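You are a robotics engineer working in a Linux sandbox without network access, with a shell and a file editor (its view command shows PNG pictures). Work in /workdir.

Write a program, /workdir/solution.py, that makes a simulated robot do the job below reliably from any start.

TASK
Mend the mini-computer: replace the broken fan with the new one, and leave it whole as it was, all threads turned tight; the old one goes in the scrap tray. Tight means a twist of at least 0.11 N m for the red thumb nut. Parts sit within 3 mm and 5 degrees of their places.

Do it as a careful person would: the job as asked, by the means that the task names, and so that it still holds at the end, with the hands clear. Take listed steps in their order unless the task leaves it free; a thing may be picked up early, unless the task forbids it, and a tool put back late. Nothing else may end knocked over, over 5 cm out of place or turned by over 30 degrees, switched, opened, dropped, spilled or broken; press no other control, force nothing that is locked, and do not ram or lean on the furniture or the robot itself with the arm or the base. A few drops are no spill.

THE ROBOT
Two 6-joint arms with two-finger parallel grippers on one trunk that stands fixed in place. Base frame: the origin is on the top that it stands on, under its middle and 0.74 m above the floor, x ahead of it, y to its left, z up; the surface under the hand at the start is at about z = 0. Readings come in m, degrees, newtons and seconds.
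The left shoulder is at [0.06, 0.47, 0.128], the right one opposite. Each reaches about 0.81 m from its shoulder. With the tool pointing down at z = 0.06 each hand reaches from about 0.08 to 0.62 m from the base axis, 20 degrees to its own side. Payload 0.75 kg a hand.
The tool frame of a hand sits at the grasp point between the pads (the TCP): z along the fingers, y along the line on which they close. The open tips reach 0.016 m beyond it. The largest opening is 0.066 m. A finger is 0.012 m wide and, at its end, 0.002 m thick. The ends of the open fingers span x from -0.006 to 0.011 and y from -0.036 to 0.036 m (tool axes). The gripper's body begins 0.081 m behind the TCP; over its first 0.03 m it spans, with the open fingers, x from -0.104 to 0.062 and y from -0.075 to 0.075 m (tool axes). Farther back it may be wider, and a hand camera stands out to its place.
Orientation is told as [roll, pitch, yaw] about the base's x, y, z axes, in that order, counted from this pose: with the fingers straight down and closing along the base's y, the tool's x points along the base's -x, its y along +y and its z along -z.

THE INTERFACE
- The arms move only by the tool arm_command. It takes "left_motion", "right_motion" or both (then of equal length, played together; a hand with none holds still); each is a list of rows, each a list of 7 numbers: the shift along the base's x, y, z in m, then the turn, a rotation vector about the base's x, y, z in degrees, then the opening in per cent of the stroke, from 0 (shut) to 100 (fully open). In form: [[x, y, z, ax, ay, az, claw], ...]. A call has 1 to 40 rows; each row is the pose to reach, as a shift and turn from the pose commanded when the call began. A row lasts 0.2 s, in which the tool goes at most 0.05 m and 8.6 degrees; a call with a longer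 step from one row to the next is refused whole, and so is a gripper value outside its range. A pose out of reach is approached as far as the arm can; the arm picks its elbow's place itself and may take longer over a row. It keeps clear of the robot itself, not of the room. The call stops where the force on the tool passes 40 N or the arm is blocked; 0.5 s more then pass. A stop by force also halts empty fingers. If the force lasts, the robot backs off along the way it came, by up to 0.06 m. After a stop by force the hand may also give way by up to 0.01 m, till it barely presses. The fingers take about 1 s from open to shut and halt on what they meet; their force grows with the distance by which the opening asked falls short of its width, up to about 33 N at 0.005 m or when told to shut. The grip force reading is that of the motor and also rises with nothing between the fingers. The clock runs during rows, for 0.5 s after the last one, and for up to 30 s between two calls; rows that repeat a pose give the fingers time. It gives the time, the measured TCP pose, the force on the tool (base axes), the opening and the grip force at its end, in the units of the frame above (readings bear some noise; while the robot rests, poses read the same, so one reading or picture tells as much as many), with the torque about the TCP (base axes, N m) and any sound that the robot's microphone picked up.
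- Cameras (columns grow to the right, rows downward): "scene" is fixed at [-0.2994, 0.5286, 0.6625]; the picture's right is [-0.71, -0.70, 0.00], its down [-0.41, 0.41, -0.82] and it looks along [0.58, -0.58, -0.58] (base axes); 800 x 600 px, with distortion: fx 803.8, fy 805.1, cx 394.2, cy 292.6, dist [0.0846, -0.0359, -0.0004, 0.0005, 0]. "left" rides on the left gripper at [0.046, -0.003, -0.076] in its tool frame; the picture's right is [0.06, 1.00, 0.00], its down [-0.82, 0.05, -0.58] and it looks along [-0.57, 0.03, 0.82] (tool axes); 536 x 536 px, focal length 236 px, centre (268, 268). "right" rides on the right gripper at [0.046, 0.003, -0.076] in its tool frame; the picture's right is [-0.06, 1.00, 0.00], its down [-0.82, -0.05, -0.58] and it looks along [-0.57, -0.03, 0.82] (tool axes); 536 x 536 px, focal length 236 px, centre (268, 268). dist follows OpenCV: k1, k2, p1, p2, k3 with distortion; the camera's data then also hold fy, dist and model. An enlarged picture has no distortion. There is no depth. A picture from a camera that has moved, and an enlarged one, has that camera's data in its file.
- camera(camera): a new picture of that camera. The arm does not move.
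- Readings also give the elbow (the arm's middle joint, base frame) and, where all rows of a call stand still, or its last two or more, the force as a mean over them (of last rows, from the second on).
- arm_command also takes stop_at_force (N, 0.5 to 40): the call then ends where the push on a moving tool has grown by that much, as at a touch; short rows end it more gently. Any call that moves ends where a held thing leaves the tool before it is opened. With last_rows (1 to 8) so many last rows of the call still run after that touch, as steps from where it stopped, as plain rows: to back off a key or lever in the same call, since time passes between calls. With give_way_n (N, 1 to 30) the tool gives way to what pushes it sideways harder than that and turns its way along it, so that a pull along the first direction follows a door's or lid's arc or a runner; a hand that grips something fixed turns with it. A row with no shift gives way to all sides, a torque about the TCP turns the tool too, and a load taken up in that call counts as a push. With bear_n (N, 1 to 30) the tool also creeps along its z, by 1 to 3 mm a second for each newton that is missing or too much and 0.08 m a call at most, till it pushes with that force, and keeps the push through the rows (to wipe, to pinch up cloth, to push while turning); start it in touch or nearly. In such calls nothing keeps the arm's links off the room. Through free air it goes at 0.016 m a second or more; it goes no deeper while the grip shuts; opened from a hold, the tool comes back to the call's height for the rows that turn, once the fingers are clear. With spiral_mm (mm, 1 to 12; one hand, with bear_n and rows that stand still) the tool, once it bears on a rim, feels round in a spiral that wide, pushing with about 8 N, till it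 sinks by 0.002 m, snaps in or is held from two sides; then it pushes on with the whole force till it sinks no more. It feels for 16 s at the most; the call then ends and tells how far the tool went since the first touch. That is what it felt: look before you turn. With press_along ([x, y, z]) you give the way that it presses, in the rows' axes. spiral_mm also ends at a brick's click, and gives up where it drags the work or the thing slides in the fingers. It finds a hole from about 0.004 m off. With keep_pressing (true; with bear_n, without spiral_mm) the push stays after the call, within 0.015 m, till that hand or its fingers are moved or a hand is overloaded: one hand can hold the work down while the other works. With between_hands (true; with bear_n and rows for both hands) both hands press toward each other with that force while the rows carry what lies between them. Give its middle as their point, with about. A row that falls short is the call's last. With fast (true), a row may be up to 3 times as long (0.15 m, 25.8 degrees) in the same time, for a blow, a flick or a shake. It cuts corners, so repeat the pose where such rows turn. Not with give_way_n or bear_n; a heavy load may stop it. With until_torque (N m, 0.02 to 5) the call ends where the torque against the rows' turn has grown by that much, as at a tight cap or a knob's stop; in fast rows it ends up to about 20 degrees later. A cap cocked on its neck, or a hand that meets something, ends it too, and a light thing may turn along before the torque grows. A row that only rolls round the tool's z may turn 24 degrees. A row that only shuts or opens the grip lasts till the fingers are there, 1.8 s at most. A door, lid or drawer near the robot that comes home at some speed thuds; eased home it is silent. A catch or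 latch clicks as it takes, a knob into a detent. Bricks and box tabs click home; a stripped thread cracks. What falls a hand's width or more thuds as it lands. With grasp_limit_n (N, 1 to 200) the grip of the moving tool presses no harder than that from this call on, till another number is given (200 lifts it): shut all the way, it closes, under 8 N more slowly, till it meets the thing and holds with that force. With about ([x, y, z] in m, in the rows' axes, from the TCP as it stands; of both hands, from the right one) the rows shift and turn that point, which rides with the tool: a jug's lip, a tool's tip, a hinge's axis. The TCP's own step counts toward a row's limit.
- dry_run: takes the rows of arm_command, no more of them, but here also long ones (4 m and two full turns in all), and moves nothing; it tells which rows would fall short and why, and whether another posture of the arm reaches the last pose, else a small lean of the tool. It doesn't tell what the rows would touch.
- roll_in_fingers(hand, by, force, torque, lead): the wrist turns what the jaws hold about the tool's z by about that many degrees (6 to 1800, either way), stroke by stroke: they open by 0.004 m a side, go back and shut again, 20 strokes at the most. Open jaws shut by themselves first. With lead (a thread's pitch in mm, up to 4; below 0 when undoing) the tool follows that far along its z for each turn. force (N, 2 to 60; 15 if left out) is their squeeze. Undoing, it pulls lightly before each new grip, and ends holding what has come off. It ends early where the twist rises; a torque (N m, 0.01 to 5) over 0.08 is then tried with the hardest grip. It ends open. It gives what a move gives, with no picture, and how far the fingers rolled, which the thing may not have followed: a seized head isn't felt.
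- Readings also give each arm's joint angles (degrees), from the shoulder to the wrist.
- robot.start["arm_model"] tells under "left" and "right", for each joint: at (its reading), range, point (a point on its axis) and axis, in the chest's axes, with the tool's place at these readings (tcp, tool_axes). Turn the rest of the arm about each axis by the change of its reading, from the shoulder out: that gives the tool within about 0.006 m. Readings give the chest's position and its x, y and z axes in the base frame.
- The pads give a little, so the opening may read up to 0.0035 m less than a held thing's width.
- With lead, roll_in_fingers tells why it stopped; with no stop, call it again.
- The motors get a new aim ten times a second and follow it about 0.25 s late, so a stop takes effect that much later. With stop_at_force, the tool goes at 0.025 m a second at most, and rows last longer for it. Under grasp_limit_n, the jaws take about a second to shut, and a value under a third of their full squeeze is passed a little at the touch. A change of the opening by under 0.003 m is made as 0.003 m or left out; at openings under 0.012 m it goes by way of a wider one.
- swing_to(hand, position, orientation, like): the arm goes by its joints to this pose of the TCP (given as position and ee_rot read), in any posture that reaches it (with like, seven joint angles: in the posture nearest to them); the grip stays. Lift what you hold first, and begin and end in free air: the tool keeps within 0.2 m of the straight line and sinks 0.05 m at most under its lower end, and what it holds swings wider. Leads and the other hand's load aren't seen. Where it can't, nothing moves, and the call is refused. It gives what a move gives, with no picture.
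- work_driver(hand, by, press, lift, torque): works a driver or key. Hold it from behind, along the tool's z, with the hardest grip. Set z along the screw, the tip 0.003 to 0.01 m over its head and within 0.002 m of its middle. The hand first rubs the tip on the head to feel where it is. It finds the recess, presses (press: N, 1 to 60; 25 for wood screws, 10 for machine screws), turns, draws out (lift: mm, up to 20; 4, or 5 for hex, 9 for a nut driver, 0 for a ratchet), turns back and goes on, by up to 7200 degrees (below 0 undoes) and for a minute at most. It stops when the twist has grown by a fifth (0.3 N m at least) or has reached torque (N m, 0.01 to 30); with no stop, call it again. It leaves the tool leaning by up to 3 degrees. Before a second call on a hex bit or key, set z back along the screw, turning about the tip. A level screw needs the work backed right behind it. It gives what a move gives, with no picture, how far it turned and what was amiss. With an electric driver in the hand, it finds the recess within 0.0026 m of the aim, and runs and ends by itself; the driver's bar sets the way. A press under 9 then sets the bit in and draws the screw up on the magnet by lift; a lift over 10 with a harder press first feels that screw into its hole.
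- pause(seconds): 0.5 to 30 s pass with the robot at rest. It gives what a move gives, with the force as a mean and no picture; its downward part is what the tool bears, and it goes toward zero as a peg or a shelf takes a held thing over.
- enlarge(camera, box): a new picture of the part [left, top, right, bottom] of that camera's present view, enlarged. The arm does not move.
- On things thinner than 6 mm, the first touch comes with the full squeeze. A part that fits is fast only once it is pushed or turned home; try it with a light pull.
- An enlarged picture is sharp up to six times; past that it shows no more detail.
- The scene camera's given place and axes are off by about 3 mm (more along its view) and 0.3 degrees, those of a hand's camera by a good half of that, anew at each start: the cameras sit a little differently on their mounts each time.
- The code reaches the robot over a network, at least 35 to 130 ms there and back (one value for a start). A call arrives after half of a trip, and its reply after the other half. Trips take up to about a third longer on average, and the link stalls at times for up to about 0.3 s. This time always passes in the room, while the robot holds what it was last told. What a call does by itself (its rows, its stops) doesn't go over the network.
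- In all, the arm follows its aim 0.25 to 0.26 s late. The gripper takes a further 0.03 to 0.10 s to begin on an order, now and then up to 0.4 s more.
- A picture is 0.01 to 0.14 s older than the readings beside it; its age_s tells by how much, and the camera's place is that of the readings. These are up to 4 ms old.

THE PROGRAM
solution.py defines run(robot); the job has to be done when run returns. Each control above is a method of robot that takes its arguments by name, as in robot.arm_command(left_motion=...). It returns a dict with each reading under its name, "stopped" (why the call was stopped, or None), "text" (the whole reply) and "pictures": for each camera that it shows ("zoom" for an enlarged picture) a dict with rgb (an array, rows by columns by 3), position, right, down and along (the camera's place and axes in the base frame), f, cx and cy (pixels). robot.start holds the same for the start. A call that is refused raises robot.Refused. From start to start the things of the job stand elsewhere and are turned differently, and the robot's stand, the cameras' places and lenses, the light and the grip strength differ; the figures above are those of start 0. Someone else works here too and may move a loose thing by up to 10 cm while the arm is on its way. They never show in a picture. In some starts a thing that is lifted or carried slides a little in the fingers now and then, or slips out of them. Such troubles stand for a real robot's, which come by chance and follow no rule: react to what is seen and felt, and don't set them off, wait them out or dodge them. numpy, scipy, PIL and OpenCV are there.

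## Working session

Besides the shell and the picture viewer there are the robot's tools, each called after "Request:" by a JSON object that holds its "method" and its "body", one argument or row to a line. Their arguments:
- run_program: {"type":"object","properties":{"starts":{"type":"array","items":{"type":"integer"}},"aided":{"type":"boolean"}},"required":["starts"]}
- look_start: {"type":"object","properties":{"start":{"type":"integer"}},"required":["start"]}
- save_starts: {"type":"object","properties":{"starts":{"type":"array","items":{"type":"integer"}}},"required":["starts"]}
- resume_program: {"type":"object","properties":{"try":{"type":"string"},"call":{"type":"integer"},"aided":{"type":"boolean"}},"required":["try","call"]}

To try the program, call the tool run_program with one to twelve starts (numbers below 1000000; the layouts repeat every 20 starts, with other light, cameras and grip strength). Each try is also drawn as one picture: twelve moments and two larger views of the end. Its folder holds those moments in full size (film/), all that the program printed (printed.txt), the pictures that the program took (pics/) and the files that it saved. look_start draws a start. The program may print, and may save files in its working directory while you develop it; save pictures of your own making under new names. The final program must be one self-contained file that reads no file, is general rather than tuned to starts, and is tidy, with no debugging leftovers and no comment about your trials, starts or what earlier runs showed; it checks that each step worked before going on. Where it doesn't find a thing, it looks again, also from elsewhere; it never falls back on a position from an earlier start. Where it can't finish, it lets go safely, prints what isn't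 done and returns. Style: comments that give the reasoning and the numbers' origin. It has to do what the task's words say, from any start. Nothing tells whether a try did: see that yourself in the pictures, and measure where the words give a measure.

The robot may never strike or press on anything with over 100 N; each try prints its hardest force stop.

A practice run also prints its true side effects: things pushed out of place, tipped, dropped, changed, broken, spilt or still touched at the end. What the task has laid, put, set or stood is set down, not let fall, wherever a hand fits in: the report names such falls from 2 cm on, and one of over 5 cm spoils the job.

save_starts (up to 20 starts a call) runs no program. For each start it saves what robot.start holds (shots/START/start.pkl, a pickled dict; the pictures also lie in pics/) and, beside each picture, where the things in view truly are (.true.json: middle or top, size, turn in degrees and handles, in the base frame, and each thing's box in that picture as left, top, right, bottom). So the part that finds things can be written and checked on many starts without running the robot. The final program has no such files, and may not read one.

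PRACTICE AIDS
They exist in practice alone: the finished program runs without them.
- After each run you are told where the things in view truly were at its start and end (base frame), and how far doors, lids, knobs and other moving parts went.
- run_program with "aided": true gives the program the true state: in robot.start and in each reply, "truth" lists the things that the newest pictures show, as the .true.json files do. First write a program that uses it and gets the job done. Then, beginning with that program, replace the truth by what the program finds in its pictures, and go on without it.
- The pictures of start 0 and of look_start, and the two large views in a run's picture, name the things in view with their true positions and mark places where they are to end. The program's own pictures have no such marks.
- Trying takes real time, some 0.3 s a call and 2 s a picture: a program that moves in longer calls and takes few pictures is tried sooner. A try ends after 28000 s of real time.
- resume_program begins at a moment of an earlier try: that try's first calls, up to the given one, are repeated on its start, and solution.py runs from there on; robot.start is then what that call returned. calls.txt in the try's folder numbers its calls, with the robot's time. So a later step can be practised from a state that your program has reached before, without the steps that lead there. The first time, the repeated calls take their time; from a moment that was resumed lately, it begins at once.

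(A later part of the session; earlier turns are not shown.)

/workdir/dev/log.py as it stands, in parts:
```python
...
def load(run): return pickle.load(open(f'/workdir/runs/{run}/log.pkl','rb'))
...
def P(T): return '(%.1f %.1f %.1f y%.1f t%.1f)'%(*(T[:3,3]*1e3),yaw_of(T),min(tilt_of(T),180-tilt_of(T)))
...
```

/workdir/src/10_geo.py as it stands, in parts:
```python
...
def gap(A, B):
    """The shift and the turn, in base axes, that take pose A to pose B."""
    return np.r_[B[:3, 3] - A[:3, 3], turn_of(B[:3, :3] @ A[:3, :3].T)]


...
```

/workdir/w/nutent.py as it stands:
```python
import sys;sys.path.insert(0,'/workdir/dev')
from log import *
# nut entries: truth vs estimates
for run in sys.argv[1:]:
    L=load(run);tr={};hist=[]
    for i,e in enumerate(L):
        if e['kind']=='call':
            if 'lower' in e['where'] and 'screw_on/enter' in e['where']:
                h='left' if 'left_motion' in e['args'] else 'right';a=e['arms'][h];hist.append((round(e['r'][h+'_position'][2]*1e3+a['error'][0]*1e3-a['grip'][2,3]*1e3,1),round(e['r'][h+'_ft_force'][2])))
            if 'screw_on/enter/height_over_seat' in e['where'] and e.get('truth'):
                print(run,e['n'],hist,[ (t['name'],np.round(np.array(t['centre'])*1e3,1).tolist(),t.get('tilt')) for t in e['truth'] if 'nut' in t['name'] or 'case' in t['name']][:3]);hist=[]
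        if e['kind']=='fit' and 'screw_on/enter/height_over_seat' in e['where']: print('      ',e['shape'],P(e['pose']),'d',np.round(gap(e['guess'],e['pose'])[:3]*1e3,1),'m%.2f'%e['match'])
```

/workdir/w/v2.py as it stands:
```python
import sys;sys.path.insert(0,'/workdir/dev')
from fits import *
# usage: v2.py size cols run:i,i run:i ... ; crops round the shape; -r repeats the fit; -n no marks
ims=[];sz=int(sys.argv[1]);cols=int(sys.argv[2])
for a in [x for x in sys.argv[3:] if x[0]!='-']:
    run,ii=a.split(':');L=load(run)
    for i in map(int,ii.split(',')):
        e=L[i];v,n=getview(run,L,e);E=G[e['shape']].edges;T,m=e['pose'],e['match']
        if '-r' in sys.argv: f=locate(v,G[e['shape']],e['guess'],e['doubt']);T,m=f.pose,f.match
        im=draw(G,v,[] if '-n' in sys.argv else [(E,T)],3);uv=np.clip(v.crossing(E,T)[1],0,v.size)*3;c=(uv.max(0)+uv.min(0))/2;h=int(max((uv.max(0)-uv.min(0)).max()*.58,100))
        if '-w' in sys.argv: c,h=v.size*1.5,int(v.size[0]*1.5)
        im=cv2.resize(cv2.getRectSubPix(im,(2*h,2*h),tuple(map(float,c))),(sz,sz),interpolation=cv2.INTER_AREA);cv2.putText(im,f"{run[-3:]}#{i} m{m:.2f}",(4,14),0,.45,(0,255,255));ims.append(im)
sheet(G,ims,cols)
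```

Request:
{"method": "run_program", "body": {
  "starts": [110,112,114,116,102,111,115,117,103,105,107,119],
  "aided": true
}}

```text
start 110: the program ran to its end; ended at 1240 s after 936 calls; force stops 0; side effects: none; picture: runs/025_start110/film.png
truly, at the start (base frame, m): mini-computer middle [0.264, 0.093, 0.027], turned -174.0 degrees; air duct middle [0.264, 0.093, 0.041], turned -174.0 degrees; computer lid middle [0.264, 0.093, 0.051], turned -174.0 degrees; new fan middle [0.17, -0.138, 0.006], turned -142.0 degrees; red thumb nut middle [0.316, 0.156, 0.052], turned -174.0 degrees; red thumb nut middle [0.212, 0.029, 0.052], turned -174.0 degrees; broken fan middle [0.264, 0.093, 0.03], turned -174.0 degrees; scrap tray top [0.363, -0.058, 0.004], turned -84.0 degrees; scrap tray middle [0.363, -0.058, 0.013], turned -84.0 degrees; hard drive middle [0.355, -0.234, 0.058], turned -90.0 degrees; hard drive middle [0.355, -0.278, 0.058], turned -90.0 degrees; server fan middle [0.455, -0.253, 0.048], turned -90.0 degrees; hard drive middle [0.355, -0.322, 0.058], turned -90.0 degrees; controller card middle [0.261, -0.3, 0.037], turned -90.0 degrees; drive holder middle [0.367, -0.3, 0.012], turned -90.0 degrees; repair leaflet middle [0.613, 0.164, 0.133], turned -98.0 degrees
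truly, at the end (base frame, m): mini-computer middle [0.26, 0.098, 0.027], turned -175.0 degrees; air duct middle [0.26, 0.098, 0.041], turned -174.0 degrees; computer lid middle [0.261, 0.098, 0.051], turned -175.0 degrees; new fan middle [0.26, 0.098, 0.03], turned -85.0 degrees; red thumb nut middle [0.312, 0.161, 0.052], turned -173.0 degrees; red thumb nut middle [0.208, 0.035, 0.052], turned 57.0 degrees; broken fan middle [0.364, -0.058, 0.01], turned -174.0 degrees; scrap tray top [0.363, -0.058, 0.004], turned -84.0 degrees; hard drive middle [0.355, -0.366, 0.058], turned -90.0 degrees; hard drive middle [0.355, -0.322, 0.058], turned -90.0 degrees; controller card middle [0.261, -0.3, 0.037], turned -90.0 degrees; hard drive middle [0.355, -0.278, 0.058], turned -90.0 degrees; drive comb middle [0.25, -0.475, 0.008], turned -90.0 degrees; server frame middle [0.38, -0.505, 0.068], turned -90.0 degrees; dust screen middle [0.455, -0.347, 0.056], turned -90.0 degrees; hard drive middle [0.355, -0.234, 0.058], turned -90.0 degrees
While taking off the lid: the lid slipped out of the fingers.
While scrapping the broken fan: the broken fan slipped out of the fingers.
The fan is replaced.
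real 1843 s, fits 431 s

start 112: the program ran to its end; ended at 1196 s after 962 calls; force stops 0; side effects: none; picture: runs/025_start112/film.png
truly, at the start (base frame, m): mini-computer middle [0.322, 0.097, 0.027], turned -102.0 degrees; air duct middle [0.322, 0.097, 0.041], turned -102.0 degrees; computer lid middle [0.322, 0.097, 0.051], turned -102.0 degrees; new fan middle [0.158, 0.002, 0.006], turned 57.0 degrees; red thumb nut middle [0.277, 0.166, 0.052], turned -102.0 degrees; red thumb nut middle [0.367, 0.029, 0.052], turned -102.0 degrees; broken fan middle [0.322, 0.097, 0.03], turned -102.0 degrees; scrap tray top [0.329, -0.126, 0.004], turned -170.0 degrees; scrap tray middle [0.329, -0.126, 0.013], turned -170.0 degrees; hard drive middle [0.305, -0.234, 0.058], turned -90.0 degrees; server fan middle [0.405, -0.253, 0.048], turned -90.0 degrees; hard drive middle [0.305, -0.278, 0.058], turned -90.0 degrees; repair leaflet middle [0.569, 0.058, 0.133], turned -82.0 degrees; hard drive middle [0.305, -0.322, 0.058], turned -90.0 degrees; drive holder middle [0.318, -0.3, 0.012], turned -90.0 degrees; controller card middle [0.211, -0.3, 0.037], turned -90.0 degrees
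truly, at the end (base frame, m): mini-computer middle [0.32, 0.101, 0.027], turned -101.0 degrees; air duct middle [0.32, 0.1, 0.041], turned -101.0 degrees; computer lid middle [0.321, 0.1, 0.051], turned -101.0 degrees; new fan middle [0.32, 0.101, 0.03], turned 79.0 degrees; red thumb nut middle [0.274, 0.169, 0.052], turned 29.0 degrees; red thumb nut middle [0.366, 0.033, 0.052], turned 173.0 degrees; broken fan middle [0.328, -0.126, 0.01], turned 10.0 degrees; scrap tray top [0.33, -0.126, 0.004], turned -170.0 degrees; hard drive middle [0.305, -0.366, 0.058], turned -90.0 degrees; hard drive middle [0.305, -0.322, 0.058], turned -90.0 degrees; dust screen middle [0.405, -0.347, 0.056], turned -90.0 degrees; hard drive middle [0.305, -0.278, 0.058], turned -90.0 degrees; server frame middle [0.33, -0.505, 0.068], turned -90.0 degrees; controller card middle [0.211, -0.3, 0.037], turned -90.0 degrees; drive comb middle [0.2, -0.475, 0.008], turned -90.0 degrees; hard drive middle [0.305, -0.234, 0.058], turned -90.0 degrees
The fan is replaced.
real 1717 s, fits 299 s

start 114: the program ran to its end; ended at 1248 s after 1003 calls; force stops 0; side effects: none; picture: runs/025_start114/film.png
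truly, at the start (base frame, m): mini-computer middle [0.25, 0.075, 0.027], turned -24.0 degrees; air duct middle [0.25, 0.075, 0.041], turned -24.0 degrees; computer lid middle [0.25, 0.075, 0.051], turned -23.0 degrees; new fan middle [0.147, -0.116, 0.006], turned -122.0 degrees; red thumb nut middle [0.174, 0.045, 0.052], turned -24.0 degrees; red thumb nut middle [0.326, 0.105, 0.052], turned -24.0 degrees; broken fan middle [0.25, 0.075, 0.03], turned -24.0 degrees; scrap tray top [0.305, -0.115, 0.004], turned -70.0 degrees; scrap tray middle [0.305, -0.115, 0.013], turned -70.0 degrees; hard drive middle [0.355, -0.234, 0.058], turned -90.0 degrees; hard drive middle [0.355, -0.278, 0.058], turned -90.0 degrees; server fan middle [0.455, -0.253, 0.048], turned -90.0 degrees; hard drive middle [0.355, -0.322, 0.058], turned -90.0 degrees; controller card middle [0.261, -0.3, 0.037], turned -90.0 degrees; drive holder middle [0.367, -0.3, 0.012], turned -90.0 degrees; repair leaflet middle [0.612, 0.181, 0.133], turned -99.0 degrees
truly, at the end (base frame, m): mini-computer middle [0.249, 0.079, 0.027], turned -24.0 degrees; air duct middle [0.249, 0.078, 0.041], turned -24.0 degrees; computer lid middle [0.249, 0.078, 0.051], turned -24.0 degrees; new fan middle [0.249, 0.079, 0.03], turned 156.0 degrees; red thumb nut middle [0.172, 0.049, 0.052], turned -175.0 degrees; red thumb nut middle [0.325, 0.109, 0.052], turned -50.0 degrees; broken fan middle [0.304, -0.116, 0.01], turned 20.0 degrees; scrap tray top [0.305, -0.115, 0.004], turned -70.0 degrees; hard drive middle [0.355, -0.366, 0.058], turned -90.0 degrees; hard drive middle [0.355, -0.322, 0.058], turned -90.0 degrees; controller card middle [0.261, -0.3, 0.037], turned -90.0 degrees; hard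 drive middle [0.355, -0.278, 0.058], turned -90.0 degrees; drive comb middle [0.25, -0.475, 0.008], turned -90.0 degrees; server frame middle [0.38, -0.505, 0.068], turned -90.0 degrees; dust screen middle [0.455, -0.347, 0.056], turned -90.0 degrees; hard drive middle [0.355, -0.234, 0.058], turned -90.0 degrees
While scrapping the broken fan: the broken fan didn't come off.
While fitting the lid: the case isn't where it was.
While fitting the lid: the case isn't where it was.
While fitting the lid: the case isn't where it was.
The fan is replaced.
real 1820 s, fits 282 s

start 116: the program ran to its end; ended at 1325 s after 1038 calls; force stops 0; side effects: none; picture: runs/025_start116/film.png
truly, at the start (base frame, m): mini-computer middle [0.338, 0.148, 0.027], turned -51.0 degrees; air duct middle [0.338, 0.148, 0.041], turned -51.0 degrees; computer lid middle [0.338, 0.148, 0.051], turned -51.0 degrees; new fan middle [0.137, -0.166, 0.006], turned 85.0 degrees; red thumb nut middle [0.256, 0.156, 0.052], turned -51.0 degrees; red thumb nut middle [0.42, 0.14, 0.052], turned -51.0 degrees; broken fan middle [0.338, 0.148, 0.03], turned -51.0 degrees; scrap tray top [0.332, -0.161, 0.004], turned 108.0 degrees; scrap tray middle [0.332, -0.161, 0.013], turned 108.0 degrees; repair leaflet middle [0.602, -0.039, 0.133], turned -93.0 degrees; hard drive middle [0.355, -0.334, 0.058], turned -90.0 degrees; hard drive middle [0.355, -0.378, 0.058], turned -90.0 degrees; server fan middle [0.455, -0.353, 0.048], turned -90.0 degrees; controller card middle [0.261, -0.4, 0.037], turned -90.0 degrees; hard drive middle [0.355, -0.422, 0.058], turned -90.0 degrees; drive holder middle [0.367, -0.4, 0.012], turned -90.0 degrees
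truly, at the end (base frame, m): mini-computer middle [0.336, 0.151, 0.027], turned -50.0 degrees; air duct middle [0.337, 0.151, 0.041], turned -50.0 degrees; computer lid middle [0.337, 0.15, 0.051], turned -50.0 degrees; new fan middle [0.336, 0.151, 0.03], turned 130.0 degrees; red thumb nut middle [0.271, 0.166, 0.053], turned 122.0 degrees; red thumb nut middle [0.418, 0.144, 0.052], turned 156.0 degrees; broken fan middle [0.333, -0.16, 0.01], turned -71.0 degrees; scrap tray top [0.332, -0.161, 0.004], turned 108.0 degrees; hard drive middle [0.355, -0.422, 0.058], turned -90.0 degrees; hard drive middle [0.355, -0.466, 0.058], turned -90.0 degrees; hard drive middle [0.355, -0.378, 0.058], turned -90.0 degrees; controller card middle [0.261, -0.4, 0.037], turned -90.0 degrees; hard drive middle [0.355, -0.334, 0.058], turned -90.0 degrees; dust screen middle [0.455, -0.447, 0.056], turned -90.0 degrees; drive holder middle [0.367, -0.4, 0.012], turned -90.0 degrees; server fan middle [0.455, -0.353, 0.048], turned -90.0 degrees
While fitting the lid: the case isn't where it was.
While tightening the second nut: the thumb nut isn't where it was.
While tightening the second nut: the left hand can't get at the thumb nut.
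While tightening the second nut: the thumb nut isn't where it was.
While tightening the second nut: the left hand can't get at the thumb nut.
While tightening the second nut: there is no way to put the thumb nut aside.
While tightening the second nut: there is no way to put the thumb nut aside.
While tightening the second nut: there is no way to put the thumb nut aside.
While tightening the second nut: there is no way to put the thumb nut aside.
While tightening the second nut: there is no way to put the thumb nut aside.
While tightening the second nut: there is no way to put the thumb nut aside.
While tightening the second nut: there is no way to put the thumb nut aside.
While tightening the second nut: there is no way to put the thumb nut aside.
While tightening the second nut: there is no way to put the thumb nut aside.
While tightening the second nut: there is no way to put the thumb nut aside.
Not done: tightening the second nut.
real 1981 s, fits 405 s

start 102: the program ran to its end; ended at 1116 s after 936 calls; force stops 0; side effects: none; picture: runs/025_start102/film.png
truly, at the start (base frame, m): mini-computer middle [0.345, 0.019, 0.027], turned -68.0 degrees; air duct middle [0.345, 0.019, 0.041], turned -68.0 degrees; computer lid middle [0.345, 0.019, 0.051], turned -68.0 degrees; new fan middle [0.312, -0.158, 0.006], turned -97.0 degrees; red thumb nut middle [0.27, 0.05, 0.052], turned -68.0 degrees; red thumb nut middle [0.421, -0.013, 0.052], turned -68.0 degrees; broken fan middle [0.345, 0.019, 0.03], turned -68.0 degrees; scrap tray top [0.156, -0.14, 0.004], turned 60.0 degrees; hard drive middle [0.305, -0.334, 0.058], turned -90.0 degrees; scrap tray middle [0.156, -0.14, 0.013], turned 60.0 degrees; repair leaflet middle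 [0.568, -0.062, 0.133], turned -94.0 degrees; server fan middle [0.405, -0.353, 0.048], turned -90.0 degrees; hard drive middle [0.305, -0.378, 0.058], turned -90.0 degrees; hard drive middle [0.305, -0.422, 0.058], turned -90.0 degrees; drive holder middle [0.317, -0.4, 0.012], turned -90.0 degrees; controller card middle [0.211, -0.4, 0.037], turned -90.0 degrees
truly, at the end (base frame, m): mini-computer middle [0.349, 0.024, 0.027], turned -70.0 degrees; air duct middle [0.349, 0.024, 0.041], turned -70.0 degrees; computer lid middle [0.35, 0.023, 0.051], turned -70.0 degrees; new fan middle [0.349, 0.024, 0.03], turned -160.0 degrees; red thumb nut middle [0.275, 0.059, 0.052], turned 63.0 degrees; red thumb nut middle [0.423, -0.011, 0.052], turned -15.0 degrees; broken fan middle [0.156, -0.139, 0.01], turned -30.0 degrees; scrap tray top [0.156, -0.139, 0.004], turned 60.0 degrees; hard drive middle [0.305, -0.422, 0.058], turned -90.0 degrees; hard drive middle [0.305, -0.466, 0.058], turned -90.0 degrees; hard drive middle [0.305, -0.378, 0.058], turned -90.0 degrees; hard drive middle [0.305, -0.334, 0.058], turned -90.0 degrees; dust screen middle [0.405, -0.447, 0.056], turned -90.0 degrees; controller card middle [0.211, -0.4, 0.037], turned -90.0 degrees; server fan middle [0.405, -0.353, 0.048], turned -90.0 degrees; drive holder middle [0.317, -0.4, 0.012], turned -90.0 degrees
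While fitting the lid: the case isn't where it was.
The fan is replaced.
real 1670 s, fits 268 s

start 111: the program ran to its end; ended at 1172 s after 933 calls; force stops 0; side effects: none; picture: runs/025_start111/film.png
truly, at the start (base frame, m): mini-computer middle [0.365, 0.049, 0.027], turned -120.0 degrees; air duct middle [0.365, 0.049, 0.041], turned -120.0 degrees; computer lid middle [0.365, 0.049, 0.051], turned -120.0 degrees; new fan middle [0.193, -0.065, 0.006], turned 76.0 degrees; red thumb nut middle [0.344, 0.128, 0.052], turned -120.0 degrees; red thumb nut middle [0.386, -0.031, 0.052], turned -120.0 degrees; broken fan middle [0.365, 0.049, 0.03], turned -120.0 degrees; scrap tray top [0.387, -0.151, 0.004], turned 155.0 degrees; scrap tray middle [0.387, -0.151, 0.013], turned 155.0 degrees; hard drive middle [0.355, -0.284, 0.058], turned -90.0 degrees; hard drive middle [0.355, -0.328, 0.058], turned -90.0 degrees; server fan middle [0.455, -0.303, 0.048], turned -90.0 degrees; repair leaflet middle [0.603, -0.002, 0.133], turned -85.0 degrees; hard drive middle [0.355, -0.372, 0.058], turned -90.0 degrees; controller card middle [0.261, -0.35, 0.037], turned -90.0 degrees; drive holder middle [0.368, -0.35, 0.012], turned -90.0 degrees
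truly, at the end (base frame, m): mini-computer middle [0.36, 0.05, 0.027], turned -122.0 degrees; air duct middle [0.36, 0.05, 0.041], turned -122.0 degrees; computer lid middle [0.36, 0.05, 0.051], turned -122.0 degrees; new fan middle [0.36, 0.05, 0.03], turned -32.0 degrees; red thumb nut middle [0.342, 0.13, 0.052], turned -5.0 degrees; red thumb nut middle [0.378, -0.03, 0.052], turned 32.0 degrees; broken fan middle [0.399, -0.143, 0.01], turned 64.0 degrees; scrap tray top [0.389, -0.147, 0.004], turned 155.0 degrees; hard drive middle [0.355, -0.416, 0.058], turned -90.0 degrees; hard drive middle [0.355, -0.372, 0.058], turned -90.0 degrees; hard drive middle [0.355, -0.328, 0.058], turned -90.0 degrees; controller card middle [0.261, -0.35, 0.037], turned -90.0 degrees; hard drive middle [0.355, -0.284, 0.058], turned -90.0 degrees; dust screen middle [0.455, -0.397, 0.056], turned -90.0 degrees; drive holder middle [0.368, -0.35, 0.012], turned -90.0 degrees; drive comb middle [0.25, -0.525, 0.008], turned -90.0 degrees
The fan is replaced.
real 1756 s, fits 337 s

start 115: the program ran to its end; ended at 1105 s after 905 calls; force stops 0; side effects: none; picture: runs/025_start115/film.png
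truly, at the start (base frame, m): mini-computer middle [0.312, 0.121, 0.027], turned -177.0 degrees; air duct middle [0.312, 0.121, 0.041], turned -177.0 degrees; computer lid middle [0.312, 0.121, 0.051], turned -177.0 degrees; new fan middle [0.287, -0.036, 0.006], turned 123.0 degrees; red thumb nut middle [0.367, 0.182, 0.052], turned -177.0 degrees; red thumb nut middle [0.258, 0.06, 0.052], turned -177.0 degrees; broken fan middle [0.312, 0.121, 0.03], turned -177.0 degrees; scrap tray top [0.449, -0.056, 0.004], turned -19.0 degrees; hard drive middle [0.355, -0.184, 0.058], turned -90.0 degrees; scrap tray middle [0.449, -0.056, 0.013], turned -19.0 degrees; hard drive middle [0.355, -0.228, 0.058], turned -90.0 degrees; controller card middle [0.261, -0.25, 0.037], turned -90.0 degrees; server fan middle [0.455, -0.203, 0.048], turned -90.0 degrees; hard drive middle [0.355, -0.272, 0.058], turned -90.0 degrees; drive holder middle [0.367, -0.25, 0.012], turned -90.0 degrees; hard drive middle [0.355, -0.316, 0.058], turned -90.0 degrees
truly, at the end (base frame, m): mini-computer middle [0.31, 0.126, 0.027], turned -175.0 degrees; air duct middle [0.309, 0.126, 0.041], turned -175.0 degrees; computer lid middle [0.31, 0.126, 0.051], turned -176.0 degrees; new fan middle [0.31, 0.126, 0.03], turned -175.0 degrees; red thumb nut middle [0.363, 0.188, 0.052], turned -117.0 degrees; red thumb nut middle [0.257, 0.064, 0.052], turned 85.0 degrees; broken fan middle [0.452, -0.054, 0.01], turned -19.0 degrees; scrap tray top [0.449, -0.056, 0.004], turned -19.0 degrees; hard drive middle [0.355, -0.316, 0.058], turned -90.0 degrees; server frame middle [0.38, -0.455, 0.068], turned -90.0 degrees; drive comb middle [0.25, -0.425, 0.008], turned -90.0 degrees;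 hard drive middle [0.355, -0.272, 0.058], turned -90.0 degrees; controller card middle [0.261, -0.25, 0.037], turned -90.0 degrees; hard drive middle [0.355, -0.228, 0.058], turned -90.0 degrees; dust screen middle [0.455, -0.297, 0.056], turned -90.0 degrees; drive holder middle [0.367, -0.25, 0.012], turned -90.0 degrees
The fan is replaced.
real 1628 s, fits 317 s

start 117: the program ran to its end; ended at 1218 s after 943 calls; force stops 0; side effects: none; picture: runs/025_start117/film.png
truly, at the start (base frame, m): mini-computer middle [0.355, 0.061, 0.027], turned -55.0 degrees; air duct middle [0.355, 0.061, 0.041], turned -55.0 degrees; computer lid middle [0.355, 0.061, 0.051], turned -55.0 degrees; new fan middle [0.135, -0.068, 0.006], turned -49.0 degrees; red thumb nut middle [0.274, 0.075, 0.052], turned -55.0 degrees; red thumb nut middle [0.436, 0.047, 0.052], turned -55.0 degrees; broken fan middle [0.355, 0.061, 0.03], turned -55.0 degrees; scrap tray top [0.377, -0.146, 0.004], turned 163.0 degrees; scrap tray middle [0.377, -0.146, 0.013], turned 163.0 degrees; hard drive middle [0.305, -0.284, 0.058], turned -90.0 degrees; server fan middle [0.405, -0.303, 0.048], turned -90.0 degrees; hard drive middle [0.305, -0.328, 0.058], turned -90.0 degrees; hard drive middle [0.305, -0.372, 0.058], turned -90.0 degrees; repair leaflet middle [0.575, 0.09, 0.133], turned -93.0 degrees; drive holder middle [0.318, -0.35, 0.012], turned -90.0 degrees; controller card middle [0.211, -0.35, 0.037], turned -90.0 degrees
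truly, at the end (base frame, m): mini-computer middle [0.351, 0.073, 0.027], turned -53.0 degrees; air duct middle [0.351, 0.074, 0.041], turned -53.0 degrees; computer lid middle [0.351, 0.073, 0.051], turned -53.0 degrees; new fan middle [0.351, 0.073, 0.03], turned -53.0 degrees; red thumb nut middle [0.27, 0.085, 0.052], turned 150.0 degrees; red thumb nut middle [0.432, 0.062, 0.052], turned -31.0 degrees; broken fan middle [0.381, -0.146, 0.01], turned -17.0 degrees; scrap tray top [0.378, -0.146, 0.004], turned 163.0 degrees; hard drive middle [0.305, -0.416, 0.058], turned -90.0 degrees; hard drive middle [0.305, -0.372, 0.058], turned -90.0 degrees; hard drive middle [0.305, -0.328, 0.058], turned -90.0 degrees; dust screen middle [0.405, -0.397, 0.056], turned -90.0 degrees; controller card middle [0.211, -0.35, 0.037], turned -90.0 degrees; hard drive middle [0.305, -0.284, 0.058], turned -90.0 degrees; drive holder middle [0.318, -0.35, 0.012], turned -90.0 degrees; server fan middle [0.405, -0.303, 0.048], turned -90.0 degrees
While taking off the second nut: the thumb nut didn't come off.
While scrapping the broken fan: the broken fan slipped out of the fingers.
The fan is replaced.
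real 1921 s, fits 375 s

start 103: the program ran to its end; ended at 1191 s after 1057 calls; force stops 0; side effects: none; picture: runs/025_start103/film.png
truly, at the start (base frame, m): mini-computer middle [0.41, 0.174, 0.027], turned -42.0 degrees; air duct middle [0.41, 0.174, 0.041], turned -42.0 degrees; computer lid middle [0.41, 0.174, 0.051], turned -42.0 degrees; new fan middle [0.249, 0.113, 0.006], turned 17.0 degrees; red thumb nut middle [0.328, 0.169, 0.052], turned -42.0 degrees; red thumb nut middle [0.492, 0.179, 0.052], turned -42.0 degrees; broken fan middle [0.41, 0.174, 0.03], turned -42.0 degrees; scrap tray top [0.339, -0.113, 0.004], turned 31.0 degrees; scrap tray middle [0.339, -0.113, 0.013], turned 31.0 degrees; hard drive middle [0.355, -0.234, 0.058], turned -90.0 degrees; hard drive middle [0.355, -0.278, 0.058], turned -90.0 degrees; server fan middle [0.455, -0.253, 0.048], turned -90.0 degrees; controller card middle [0.261, -0.3, 0.037], turned -90.0 degrees; hard drive middle [0.355, -0.322, 0.058], turned -90.0 degrees; drive holder middle [0.368, -0.3, 0.012], turned -90.0 degrees; repair leaflet middle [0.633, 0.028, 0.133], turned -90.0 degrees
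truly, at the end (base frame, m): mini-computer middle [0.407, 0.179, 0.027], turned -40.0 degrees; air duct middle [0.408, 0.179, 0.041], turned -41.0 degrees; computer lid middle [0.408, 0.179, 0.051], turned -40.0 degrees; new fan middle [0.407, 0.179, 0.03], turned 50.0 degrees; red thumb nut middle [0.325, 0.172, 0.052], turned 118.0 degrees; red thumb nut middle [0.489, 0.186, 0.052], turned -69.0 degrees; broken fan middle [0.339, -0.113, 0.01], turned -58.0 degrees; scrap tray top [0.34, -0.113, 0.004], turned 32.0 degrees; hard drive middle [0.355, -0.366, 0.058], turned -90.0 degrees; hard drive middle [0.355, -0.322, 0.058], turned -90.0 degrees; controller card middle [0.261, -0.3, 0.037], turned -90.0 degrees; drive comb middle [0.25, -0.475, 0.008], turned -90.0 degrees; hard drive middle [0.355, -0.278, 0.058], turned -90.0 degrees; server frame middle [0.38, -0.505, 0.068], turned -90.0 degrees; dust screen middle [0.455, -0.347, 0.056], turned -90.0 degrees; hard drive middle [0.355, -0.234, 0.058], turned -90.0 degrees
While scrapping the broken fan: the broken fan slipped out of the fingers.
While fitting the lid: the case isn't where it was.
The fan is replaced.
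real 1725 s, fits 333 s

start 105: the program ran to its end; ended at 1061 s after 919 calls; force stops 0; side effects: none; picture: runs/025_start105/film.png
truly, at the start (base frame, m): mini-computer middle [0.245, 0.173, 0.027], turned -89.0 degrees; air duct middle [0.245, 0.173, 0.041], turned -89.0 degrees; computer lid middle [0.245, 0.173, 0.051], turned -89.0 degrees; new fan middle [0.38, 0.227, 0.006], turned -65.0 degrees; red thumb nut middle [0.186, 0.23, 0.052], turned -89.0 degrees; red thumb nut middle [0.304, 0.116, 0.052], turned -89.0 degrees; broken fan middle [0.245, 0.173, 0.03], turned -89.0 degrees; scrap tray top [0.187, -0.014, 0.004], turned 42.0 degrees; hard drive middle [0.305, -0.134, 0.058], turned -90.0 degrees; scrap tray middle [0.187, -0.014, 0.013], turned 42.0 degrees; hard drive middle [0.305, -0.178, 0.058], turned -90.0 degrees; server fan middle [0.405, -0.153, 0.048], turned -90.0 degrees; hard drive middle [0.305, -0.222, 0.058], turned -90.0 degrees; controller card middle [0.211, -0.2, 0.037], turned -90.0 degrees; drive holder middle [0.317, -0.2, 0.012], turned -90.0 degrees; hard drive middle [0.305, -0.266, 0.058], turned -90.0 degrees
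truly, at the end (base frame, m): mini-computer middle [0.242, 0.177, 0.027], turned -89.0 degrees; air duct middle [0.242, 0.177, 0.041], turned -89.0 degrees; computer lid middle [0.242, 0.178, 0.051], turned -89.0 degrees; new fan middle [0.242, 0.177, 0.03], turned 1.0 degrees; red thumb nut middle [0.183, 0.234, 0.052], turned -33.0 degrees; red thumb nut middle [0.301, 0.12, 0.052], turned -147.0 degrees; broken fan middle [0.185, -0.013, 0.01], turned -139.0 degrees; scrap tray top [0.187, -0.014, 0.004], turned 42.0 degrees; server frame middle [0.33, -0.405, 0.068], turned -90.0 degrees; hard drive middle [0.305, -0.266, 0.058], turned -90.0 degrees; drive comb middle [0.2, -0.375, 0.008], turned -90.0 degrees; front panel middle [0.362, -0.615, 0.064], turned -90.0 degrees; hard drive middle [0.305, -0.222, 0.058], turned -90.0 degrees; dust screen middle [0.405, -0.247, 0.056], turned -90.0 degrees; hard drive middle [0.305, -0.178, 0.058], turned -90.0 degrees; controller card middle [0.211, -0.2, 0.037], turned -90.0 degrees
The fan is replaced.
real 1531 s, fits 243 s

start 107: the program ran to its end; ended at 1017 s after 914 calls; force stops 0; side effects: none; picture: runs/025_start107/film.png
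truly, at the start (base frame, m): mini-computer middle [0.392, 0.151, 0.027], turned -82.0 degrees; air duct middle [0.392, 0.151, 0.041], turned -82.0 degrees; computer lid middle [0.392, 0.151, 0.051], turned -82.0 degrees; new fan middle [0.22, 0.07, 0.006], turned -144.0 degrees; red thumb nut middle [0.326, 0.2, 0.052], turned -82.0 degrees; red thumb nut middle [0.458, 0.102, 0.052], turned -82.0 degrees; broken fan middle [0.392, 0.151, 0.03], turned -82.0 degrees; scrap tray top [0.286, -0.106, 0.004], turned 31.0 degrees; scrap tray middle [0.286, -0.106, 0.013], turned 31.0 degrees; hard drive middle [0.355, -0.234, 0.058], turned -90.0 degrees; hard drive middle [0.355, -0.278, 0.058], turned -90.0 degrees; server fan middle [0.455, -0.253, 0.048], turned -90.0 degrees; hard drive middle [0.355, -0.322, 0.058], turned -90.0 degrees; controller card middle [0.261, -0.3, 0.037], turned -90.0 degrees; repair leaflet middle [0.65, 0.02, 0.133], turned -90.0 degrees; drive holder middle [0.368, -0.3, 0.012], turned -90.0 degrees
truly, at the end (base frame, m): mini-computer middle [0.388, 0.16, 0.027], turned -81.0 degrees; air duct middle [0.387, 0.159, 0.041], turned -81.0 degrees; computer lid middle [0.387, 0.16, 0.051], turned -80.0 degrees; new fan middle [0.388, 0.16, 0.03], turned -171.0 degrees; red thumb nut middle [0.321, 0.207, 0.052], turned -26.0 degrees; red thumb nut middle [0.454, 0.112, 0.052], turned -115.0 degrees; broken fan middle [0.286, -0.104, 0.01], turned 121.0 degrees; scrap tray top [0.286, -0.105, 0.004], turned 31.0 degrees; hard drive middle [0.355, -0.366, 0.058], turned -90.0 degrees; hard drive middle [0.355, -0.322, 0.058], turned -90.0 degrees; controller card middle [0.261, -0.3, 0.037], turned -90.0 degrees; hard drive middle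 [0.355, -0.278, 0.058], turned -90.0 degrees; drive comb middle [0.25, -0.475, 0.008], turned -90.0 degrees; server frame middle [0.38, -0.505, 0.068], turned -90.0 degrees; dust screen middle [0.455, -0.347, 0.056], turned -90.0 degrees; hard drive middle [0.355, -0.234, 0.058], turned -90.0 degrees
The fan is replaced.
real 1518 s, fits 249 s

start 119: the program ran to its end; ended at 1163 s after 1034 calls; force stops 0; side effects: none; picture: runs/025_start119/film.png
truly, at the start (base frame, m): mini-computer middle [0.438, 0.241, 0.027], turned -101.0 degrees; air duct middle [0.438, 0.241, 0.041], turned -101.0 degrees; computer lid middle [0.438, 0.241, 0.051], turned -101.0 degrees; new fan middle [0.16, 0.009, 0.006], turned -52.0 degrees; red thumb nut middle [0.392, 0.309, 0.052], turned -101.0 degrees; red thumb nut middle [0.483, 0.173, 0.052], turned -101.0 degrees; broken fan middle [0.438, 0.241, 0.03], turned -101.0 degrees; scrap tray top [0.304, -0.064, 0.004], turned 77.0 degrees; server frame middle [0.38, -0.455, 0.068], turned -90.0 degrees; hard drive middle [0.355, -0.316, 0.058], turned -90.0 degrees; dust screen middle [0.455, -0.297, 0.056], turned -90.0 degrees; front panel middle [0.412, -0.665, 0.064], turned -90.0 degrees; vented panel middle [0.449, -0.665, 0.064], turned -90.0 degrees; hard drive middle [0.355, -0.272, 0.058], turned -90.0 degrees; server leaflet middle [0.644, -0.395, 0.133], turned -90.0 degrees; hard drive middle [0.355, -0.228, 0.058], turned -90.0 degrees
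truly, at the end (base frame, m): mini-computer middle [0.438, 0.231, 0.027], turned -95.0 degrees; air duct middle [0.438, 0.231, 0.041], turned -95.0 degrees; computer lid middle [0.437, 0.231, 0.051], turned -95.0 degrees; new fan middle [0.438, 0.231, 0.03], turned -5.0 degrees; red thumb nut middle [0.385, 0.293, 0.052], turned -118.0 degrees; red thumb nut middle [0.491, 0.168, 0.052], turned 30.0 degrees; broken fan middle [0.305, -0.061, 0.01], turned 77.0 degrees; scrap tray top [0.304, -0.064, 0.004], turned 77.0 degrees; hard drive middle [0.355, -0.316, 0.058], turned -90.0 degrees; server frame middle [0.38, -0.455, 0.068], turned -90.0 degrees; drive comb middle [0.25, -0.425, 0.008], turned -90.0 degrees; hard drive middle [0.355, -0.272, 0.058], turned -90.0 degrees; controller card middle [0.261, -0.25, 0.037], turned -90.0 degrees; hard drive middle [0.355, -0.228, 0.058], turned -90.0 degrees; dust screen middle [0.455, -0.297, 0.056], turned -90.0 degrees; drive holder middle [0.367, -0.25, 0.012], turned -90.0 degrees
While taking off the first nut: the left arm was stopped (stopped in row 7 (left hand): the held thing left the tool; the commanded pose is now the measured one).
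The fan is replaced.
real 1672 s, fits 253 s
```

```bash
cd /workdir; cp -r src w/src_025; cat > w/mis.py <<'E'
import sys;sys.path.insert(0,'/workdir/dev')
from log import *
NAMES=('mini-computer','air duct','computer lid','new fan','broken fan','red thumb nut')
def tr(e,names=NAMES): return [(t['name'][-7:],np.round(np.array(t['centre'])*1e3).astype(int).tolist(),t['yaw'],t['tilt']) for t in e['truth'] or [] if t['name'] in names and 'centre' in t]
for run in [d.split('/')[-1] for r in sys.argv[1:] for d in sorted(glob.glob(f'/workdir/runs/{r}*'))]:
    L=load(run);n=0;k=0
    for i,e in enumerate(L):
        if e['kind']=='call': n=e['n']
        if e['kind'] in('mishap','refused'):
            k+=1
            if k>7: break
            print(run,n,'#%d'%i,e['where'][-60:],e['why'][:70])
            if 'slipped' in e['why'] or 'left the tool' in e['why']:
                C=[c for c in L if c['kind']=='call'];print('      before',[x for x in tr(C[n-2])]);print('      after',[x for x in tr(C[n+3]) if x not in tr(C[n-2])])
            else:
                for j in range(i-3,i):
                    f=L[j]
                    if f['kind']=='fit': print('      fit#%d'%j,f['shape'][:-6],P(f['pose']),'d',np.round(gap(f['guess'],f['pose'])*[1e3,1e3,1e3,1,1,1],1).tolist(),'m%.2f s%.2f'%(f['match'],f['shown']))
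E
python3 w/mis.py 025 | cut -c1-330
```

```text
025_start102 550 #968 fit/enter/aim/look/give_up_on/__init__ ("the case isn't where it was",)
      fit#965 LID (355.5 116.5 57.3 y-66.9 t0.2) d [-0.0, -0.0, 0.0, 0.0, 0.1, 0.1] m0.82 s0.67
      fit#966 CASE (322.7 139.5 -1.2 y-67.5 t0.3) d [15.0, 4.7, -1.2, -0.2, -0.2, -0.4] m0.49 s0.19
      fit#967 CASE (346.6 255.8 0.5 y-86.1 t0.1) d [38.9, 121.0, 0.5, -0.1, -0.1, -19.0] m1.00 s0.01
025_start103 445 #752 scrap/make_ready/put_aside/set_down/travel/__init__ ('the broken fan slipped out of the fingers',)
      before [('omputer', [409, 176, 27], -40.0, 0), ('ir duct', [454, 393, 9], -40.0, 0), ('ter lid', [275, 339, 9], -39.0, 0), ('new fan', [249, 113, 6], 17.0, 0), ('umb nut', [241, 208, 7], -114.0, 0), ('umb nut', [510, 307, 7], 48.0, 0), ('ken fan', [177, -5, 70], -85.0, 1)]
      after [('ken fan', [169, -14, 6], -85.0, 0)]
025_start103 605 #1077 fit/enter/aim/look/give_up_on/__init__ ("the case isn't where it was",)
      fit#1074 LID (416.6 132.7 57.3 y-37.8 t0.2) d [0.0, 0.0, -0.0, 0.0, 0.0, -0.0] m0.84 s0.69
      fit#1075 CASE (408.8 181.5 -0.2 y-37.8 t0.2) d [-1.2, -0.0, -0.2, -0.2, -0.0, -0.1] m0.53 s0.33
      fit#1076 CASE (464.1 226.8 0.1 y-31.0 t0.2) d [54.1, 45.2, 0.1, -0.2, -0.1, 6.8] m0.33 s0.04
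025_start110 316 #498 remove/put_aside/set_down/lower/__init__ ('the lid slipped out of the fingers',)
      before [('omputer', [262, 95, 27], -174.0, 0), ('ir duct', [262, 95, 41], -174.0, 0), ('ter lid', [276, 311, 9], -171.0, 0), ('new fan', [170, -138, 6], -142.0, 0), ('umb nut', [382, 183, 7], 147.0, 0), ('umb nut', [98, 139, 7], 147.0, 0), ('ken fan', [262, 95, 30], -174.0, 0)]
      after []
025_start110 416 #695 scrap/set_down/__init__ ('the broken fan slipped out of the fingers',)
      before [('omputer', [262, 95, 27], -174.0, 0), ('ir duct', [107, 232, 9], -173.0, 0), ('ter lid', [276, 311, 9], -171.0, 0), ('new fan', [170, -138, 6], -142.0, 0), ('umb nut', [382, 183, 7], 147.0, 0), ('umb nut', [98, 139, 7], 147.0, 0), ('ken fan', [362, -58, 30], 96.0, 1)]
      after [('ken fan', [361, -58, 10], 95.0, 0)]
025_start114 380 #624 scrap/take/lift ("the broken fan didn't come off",)
025_start114 515 #904 fit/enter/aim/look/give_up_on/__init__ ("the case isn't where it was",)
      fit#901 LID (270.1 25.5 55.7 y-25.0 t0.2) d [0.0, 0.0, 0.0, 0.1, -0.1, -0.1] m0.75 s0.68
      fit#902 CASE (251.7 72.6 0.2 y-25.3 t0.1) d [0.4, 0.2, 0.2, 0.0, 0.1, -0.3] m0.53 s0.31
      fit#903 CASE (150.2 2.0 0.5 y-52.8 t0.1) d [-101.1, -70.3, 0.5, 0.0, -0.1, -27.8] m0.50 s0.03
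025_start114 573 #1015 fit/fetch/overlook/look/give_up_on/__init__ ("the case isn't where it was",)
      fit#1013 CASE (335.6 282.9 0.0 y-23.6 t0.0) d [0.0, 0.0, 0.0, 0.0, 0.0, 0.0] m0.00 s0.88
      fit#1014 CASE (440.0 322.7 -2.5 y-12.8 t1.5) d [104.4, 39.8, -2.5, -1.3, -0.9, 10.9] m0.18 s0.94
025_start114 600 #1071 fit/enter/aim/look/give_up_on/__init__ ("the case isn't where it was",)
      fit#1068 LID (269.8 26.6 55.8 y-24.9 t0.1) d [-0.0, 0.0, -0.0, 0.0, 0.0, 0.0] m0.76 s0.68
      fit#1069 CASE (251.9 72.0 -0.6 y-25.5 t0.2) d [0.8, -0.3, -0.6, -0.1, 0.2, -0.5] m0.54 s0.31
      fit#1070 CASE (147.3 14.0 -0.0 y-51.1 t0.0) d [-103.7, -58.3, -0.0, -0.0, -0.0, -26.0] m0.75 s0.02
025_start116 545 #960 fit/enter/aim/look/give_up_on/__init__ ("the case isn't where it was",)
      fit#957 LID (331.7 103.2 49.6 y-52.6 t0.2) d [0.0, 0.1, -6.5, 0.3, 0.0, 0.1] m0.73 s0.70
      fit#958 CASE (339.2 152.2 0.4 y-53.1 t0.3) d [0.7, -0.2, 0.4, -0.1, 0.3, -0.0] m0.55 s0.31
      fit#959 CASE (217.4 132.4 -0.3 y-43.0 t0.1) d [-121.0, -19.9, -0.3, -0.1, 0.1, 10.1] m0.62 s0.04
025_start116 870 #1556 screw_on/come_over_nut/approach/look/give_up_on/__init__ ("the thumb nut isn't where it was",)
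      fit#1553 NUT (270.6 168.5 49.5 y-45.1 t0.0) d [13.9, 4.8, -0.5, -0.0, 0.0, 6.7] m0.41 s1.00
      fit#1555 LID (338.8 151.7 41.6 y-51.5 t0.2) d [0.7, -2.4, -0.4, 0.1, 0.2, 0.3] m0.92 s0.56
025_start116 904 #1620 screw_on/fetch/make_ready/put_aside/take/grip/approach ("the left hand can't get at the thumb nut",)
      fit#1618 NUT (325.8 189.8 44.4 y-53.3 t86.8) d [14.2, 6.3, 0.4, -0.7, -0.9, 0.9] m0.13 s0.95
      fit#1619 NUT (297.3 143.3 51.7 y-69.8 t80.5) d [-14.3, -40.2, 7.6, -97.4, -37.6, -50.6] m0.67 s0.34
025_start116 930 #1671 _ready/put_aside/take/grip/approach/look/give_up_on/__init__ ("the thumb nut isn't where it was",)
      fit#1669 NUT (274.9 210.7 26.8 y-24.9 t81.9) d [-2.4, -2.8, 0.4, -3.7, 1.9, -0.6] m0.14 s1.00
      fit#1670 NUT (272.9 212.9 12.8 y32.6 t64.7) d [-4.4, -0.6, -13.7, 65.3, -4.7, 29.0] m0.29 s1.00
025_start116 974 #1753 screw_on/fetch/make_ready/put_aside/take/grip/approach ("the left hand can't get at the thumb nut",)
      fit#1751 NUT (258.2 162.4 48.4 y48.0 t85.5) d [-0.6, -21.1, 11.1, 0.6, -0.8, 2.0] m0.54 s0.81
      fit#1752 NUT (235.0 152.5 30.0 y12.8 t59.3) d [-23.8, -30.9, -7.4, -63.7, 102.7, 7.7] m0.59 s0.94
025_start116 984 #1771 screw_on/fetch/make_ready/put_aside ('there is no way to put the thumb nut aside',)
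025_start116 990 #1781 screw_on/fetch/make_ready/put_aside ('there is no way to put the thumb nut aside',)
025_start117 286 #441 remove/unscrew/lift ("the thumb nut didn't come off",)
025_start117 419 #692 scrap/make_ready/put_aside/set_down/lower/__init__ ('the broken fan slipped out of the fingers',)
      before [('omputer', [353, 68, 27], -54.0, 0), ('ir duct', [254, 201, 9], -53.0, 0), ('ter lid', [380, 375, 9], -52.0, 0), ('new fan', [135, -68, 6], -49.0, 0), ('umb nut', [195, 133, 7], -42.0, 0), ('umb nut', [311, 231, 7], -68.0, 0), ('ken fan', [220, 23, 10], -53.0, 0)]
      after [('ken fan', [220, 23, 6], -53.0, 0)]
025_start119 165 #265 remove/unscrew/turn_nut/roll ('the left arm was stopped (stopped in row 7 (left hand): the held thi
      before [('omputer', [435, 240, 27], -102.0, 0), ('ir duct', [435, 240, 41], -102.0, 0), ('ter lid', [435, 240, 51], -102.0, 0), ('new fan', [160, 9, 6], -52.0, 0), ('umb nut', [391, 309, 52], -102.0, 0), ('umb nut', [480, 170, 57], -62.0, 0), ('ken fan', [435, 240, 30], -102.0, 0)]
      after [('omputer', [440, 229, 27], -96.0, 0), ('ir duct', [440, 230, 41], -97.0, 0), ('ter lid', [440, 229, 51], -96.0, 0), ('umb nut', [389, 293, 52], -96.0, 0), ('umb nut', [492, 165, 57], -65.0, 0), ('ken fan', [440, 229, 30], -96.0, 0)]
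```

```bash
cd /workdir; python3 dev/log.py 025_start116 845 870 | cut -c1-190; python3 w/nutent.py 025_start116 | cut -c1-250;  python3 dev/log.py 025_start119 160 170 | cut -c1-250; python3 w/v2.py 370 4 025_start102:966 025_start103:1075 025_start114:902 025_start116:958 -w
```

```text
845 t996 screw_on/enter/aim/settle l 2 (258.8 163.7 108.6 y-141.6 t2.0) F [0, -1, -4] Tz 0.03 w15.6   
846 t996 screw_on/enter/aim/settle l 1 (257.8 164.5 100.1 y-141.5 t2.3) F [1, -1, 2] Tz 0.00 w15.6   
847 t997 screw_on/enter/aim/settle l 1 (258.8 162.8 110.3 y-141.4 t1.9) F [1, -1, -3] Tz 0.03 w15.6   
848 t998 screw_on/enter/aim/settle l 1 (258.3 162.6 102.7 y-141.5 t1.9) F [0, -1, 2] Tz -0.03 w15.6   
   849 fit#1512 nter/aim/view/inspect_load NUT (256.4 161.1 76.7 y128.7 t0.7) d [0.1, 0.1, -0.5, 0.3, -0.6, -0.0] m0.76 s0.78
   849 fit#1513 screw_on/enter/aim STUD (257.1 161.5 45.0 y-51.3 t0.0) d [0.7, 0.4, -0.0, 0.0, 0.0, 0.0] m0.75 s0.50
850 t1000 screw_on/enter l 2 (259.9 164.6 85.6 y-141.7 t2.0) F [1, 0, 2] Tz 0.01 w15.6   
851 t1001 screw_on/enter/settle l 1 (260.0 164.3 79.2 y-141.7 t1.9) F [0, -1, 2] Tz -0.01 w15.6   
852 t1002 screw_on/enter/settle l 1 (260.2 162.8 86.8 y-141.3 t1.4) F [0, -1, -3] Tz -0.05 w15.6   
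853 t1002 screw_on/enter/settle l 1 (260.1 163.6 79.0 y-141.6 t1.6) F [0, -1, 2] Tz -0.05 w15.6   
854 t1003 screw_on/enter/settle l 1 (260.6 162.7 85.9 y-141.2 t1.5) F [0, 0, -3] Tz 0.00 w15.6   
855 t1004 screw_on/enter/settle l 1 (259.6 163.8 79.9 y-141.6 t1.6) F [1, 0, 2] Tz 0.01 w15.6   
856 t1005 screw_on/enter/settle l 1 (259.3 163.5 86.8 y-141.3 t1.5) F [0, -1, -4] Tz 0.04 w15.6   
857 t1006 screw_on/enter/settle l 1 (260.0 163.0 80.7 y-141.4 t1.8) F [0, -1, 3] Tz 0.01 w15.6   
858 t1006 screw_on/enter/lower l 1 (260.5 163.2 77.0 y-141.4 t1.8) F [0, 0, 2] Tz 0.04 w15.6   
859 t1007 screw_on/enter/lower l 1 (260.4 163.2 75.7 y-141.6 t1.8) F [0, 1, 10] Tz 0.00 w15.6   
860 t1008 screw_on/enter/lower l 1 (261.3 162.7 75.4 y-141.7 t1.4) F [-2, 2, 16] Tz -0.03 w15.6   
   861 fit#1537 eat/look/view/inspect_load NUT (258.9 160.8 49.3 y128.5 t0.5) d [-0.3, -0.1, -0.2, -0.3, -0.1, 0.0] m0.70 s0.70
   861 fit#1538 nter/height_over_seat/look LID (338.1 151.9 42.1 y-51.5 t0.1) d [-0.5, -0.6, 0.1, -0.1, -0.1, -0.2] m0.91 s0.35
862 t1009 screw_on/let_go/relax l 1 (261.5 162.4 75.4 y-141.7 t1.3) F [-1, 2, 1] Tz 0.00 w15.6   
863 t1010 screw_on/let_go/set_fingers l 1 (261.6 162.4 75.5 y-141.7 t1.3) F [0, 0, -1] Tz 0.01 w31.6   
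864 t1011 screw_on/let_go l 3 (262.2 161.5 106.2 y-141.6 t1.2) F [1, -1, -3] Tz 0.02 w31.6   
865 t1013 come_over_nut/approach/set_fingers l 1 (262.3 161.1 107.2 y-141.6 t1.1) F [2, -2, -3] Tz 0.00 w35.7   
866 t1018 _over_nut/approach/overlook/travel l 22 (348.8 155.6 149.5 y19.7 t1.3) F [-3, 4, -2] Tz 0.04 w35.7   
   867 fit#1548 nut/approach/overlook/look LID (338.4 154.1 41.9 y-51.8 t0.1) d [0.3, 2.2, -0.1, 0.0, -0.1, -0.3] m0.98 s0.81
868 t1019 screw_on/come_over_nut/approach l 4 (256.7 160.7 90.1 y19.8 t1.1) F [3, -6, 0] Tz 0.01 w35.7   
   869 fit#1552 ome_over_nut/approach/look NUT (270.4 168.1 50.1 y-51.8 t0.0) d [13.7, 4.3, 0.1, -0.0, 0.0, 0.0] m0.39 s1.00
   869 fit#1553 ome_over_nut/approach/look NUT (270.6 168.5 49.5 y-45.1 t0.0) d [13.9, 4.8, -0.5, -0.0, 0.0, 6.7] m0.41 s1.00
   870 fit#1555 roach/look/give_up_on/look LID (338.8 151.7 41.6 y-51.5 t0.2) d [0.7, -2.4, -0.4, 0.1, 0.2, 0.3] m0.92 s0.56
   870 MISHAP screw_on/come_over_nut/approach/look/give_up_on/__init__ ("the thumb nut isn't where it was",)
025_start116 644 [(np.float64(53.3), 2), (np.float64(49.8), 4), (np.float64(49.7), 12)] [('red thumb nut', [169.0, 140.0, 7.0], 0), ('red thumb nut', [418.0, 140.0, 57.0], 0)]
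       NUT_SHAPE (419.4 142.2 48.7 y171.8 t0.3) d [ 0.3 -0.3 -1. ] m0.74
       LID_SHAPE (338.3 153.1 41.7 y-53.4 t0.1) d [ 0.5 -1.5 -0.3] m0.77
       LID_SHAPE (338.1 153.0 41.5 y-53.1 t0.5) d [ 0.3 -1.6 -0.5] m0.86
025_start116 821 [(np.float64(51.6), 10), (np.float64(51.6), 15)] [('red thumb nut', [255.0, 159.0, 57.0], 0), ('red thumb nut', [418.0, 144.0, 52.0], 0)]
       NUT_SHAPE (256.3 162.3 51.0 y128.5 t0.4) d [-0.2 -0.1 -0.6] m0.55
       NUT_SHAPE (258.3 163.9 55.3 y128.5 t1.8) d [1.8 1.5 3.7] m0.62
       LID_SHAPE (337.9 151.8 42.1 y-51.6 t0.1) d [ 0.5 -1.   0.1] m0.89
025_start116 840 [(np.float64(56.8), 23)] [('red thumb nut', [252.0, 155.0, 59.0], 8), ('red thumb nut', [418.0, 144.0, 52.0], 0)]
       NUT_SHAPE (255.3 159.7 57.4 y128.3 t0.6) d [-0.6 -0.4  0.4] m0.47
       NUT_SHAPE (251.1 155.8 48.2 y128.3 t1.1) d [-4.8 -4.3 -8.8] m0.75
       LID_SHAPE (338.4 152.0 42.1 y-51.8 t0.0) d [ 0.7 -0.6  0.1] m0.91
025_start116 861 [(np.float64(51.1), 2), (np.float64(49.8), 10), (np.float64(49.5), 16)] [('red thumb nut', [260.0, 160.0, 60.0], 5), ('red thumb nut', [418.0, 144.0, 52.0], 0)]
       NUT_SHAPE (258.9 160.8 49.3 y128.5 t0.5) d [-0.3 -0.1 -0.2] m0.70
       LID_SHAPE (338.1 151.9 42.1 y-51.5 t0.1) d [-0.5 -0.6  0.1] m0.91
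160 t203 remove/unscrew/turn_back/roll l 7 (476.3 174.4 71.1 y-159.6 t4.9) F [-3, 1, -2] Tz 0.01 w29.6   
   161 fit#258 remove/unscrew/centre_on NUT (478.7 174.1 49.8 y-99.4 t0.0) d [-0.3, -0.5, -0.2, 0.0, 0.0, 0.0] m0.82 s1.00
162 t204 remove/unscrew/centre_on/settle l 1 (475.6 173.8 79.4 y-159.9 t5.1) F [1, -1, -2] Tz -0.03 w29.6   
163 t205 remove/unscrew/centre_on/settle l 1 (479.1 173.5 70.9 y-160.0 t5.0) F [-4, 2, 0] Tz 0.04 w29.6   
164 t206 screw/turn_nut/shut_on/set_fingers l 1 (479.3 174.0 69.4 y-160.0 t5.0) F [-7, 5, 2] Tz 0.00 w16.5   
165 t208 remove/unscrew/turn_nut/roll l 7 (476.3 172.5 69.3 y-2.5 t5.1) F [1, -1, 2] Tz 0.01 w0.0 stopped in row 7 (left hand): the held thing left the tool; the commanded pose is now the measured one  
   165 MISHAP remove/unscrew/turn_nut/roll ('the left arm was stopped (stopped in row 7 (left hand): the held thing left the tool; the commanded pose is now the measured one)',)
166 t209 recover/empty_hand/let_go/relax l 1 (476.3 172.5 69.3 y-2.5 t5.2) F [2, -2, 2] Tz -0.01 w0.0   
167 t210 over/empty_hand/let_go/set_fingers l 1 (476.6 172.3 69.1 y-2.5 t5.1) F [4, -1, 0] Tz -0.01 w16.0   
168 t212 recover/empty_hand/let_go l 4 (476.9 172.3 96.5 y-2.7 t5.3) F [1, -2, -2] Tz 0.01 w16.0   
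169 t213 _s/survey/go_home/travel l 1 (477.3 172.2 97.4 y-2.7 t5.3) F [0, 0, 0] Tz 0.00 w16.0   
170 t214 survey/go_home/travel/get_in_step l swing_to (477.3 172.3 97.0 y-2.7 t5.3) F [7, -4, 0] Tz -0.03 w16.0   
```

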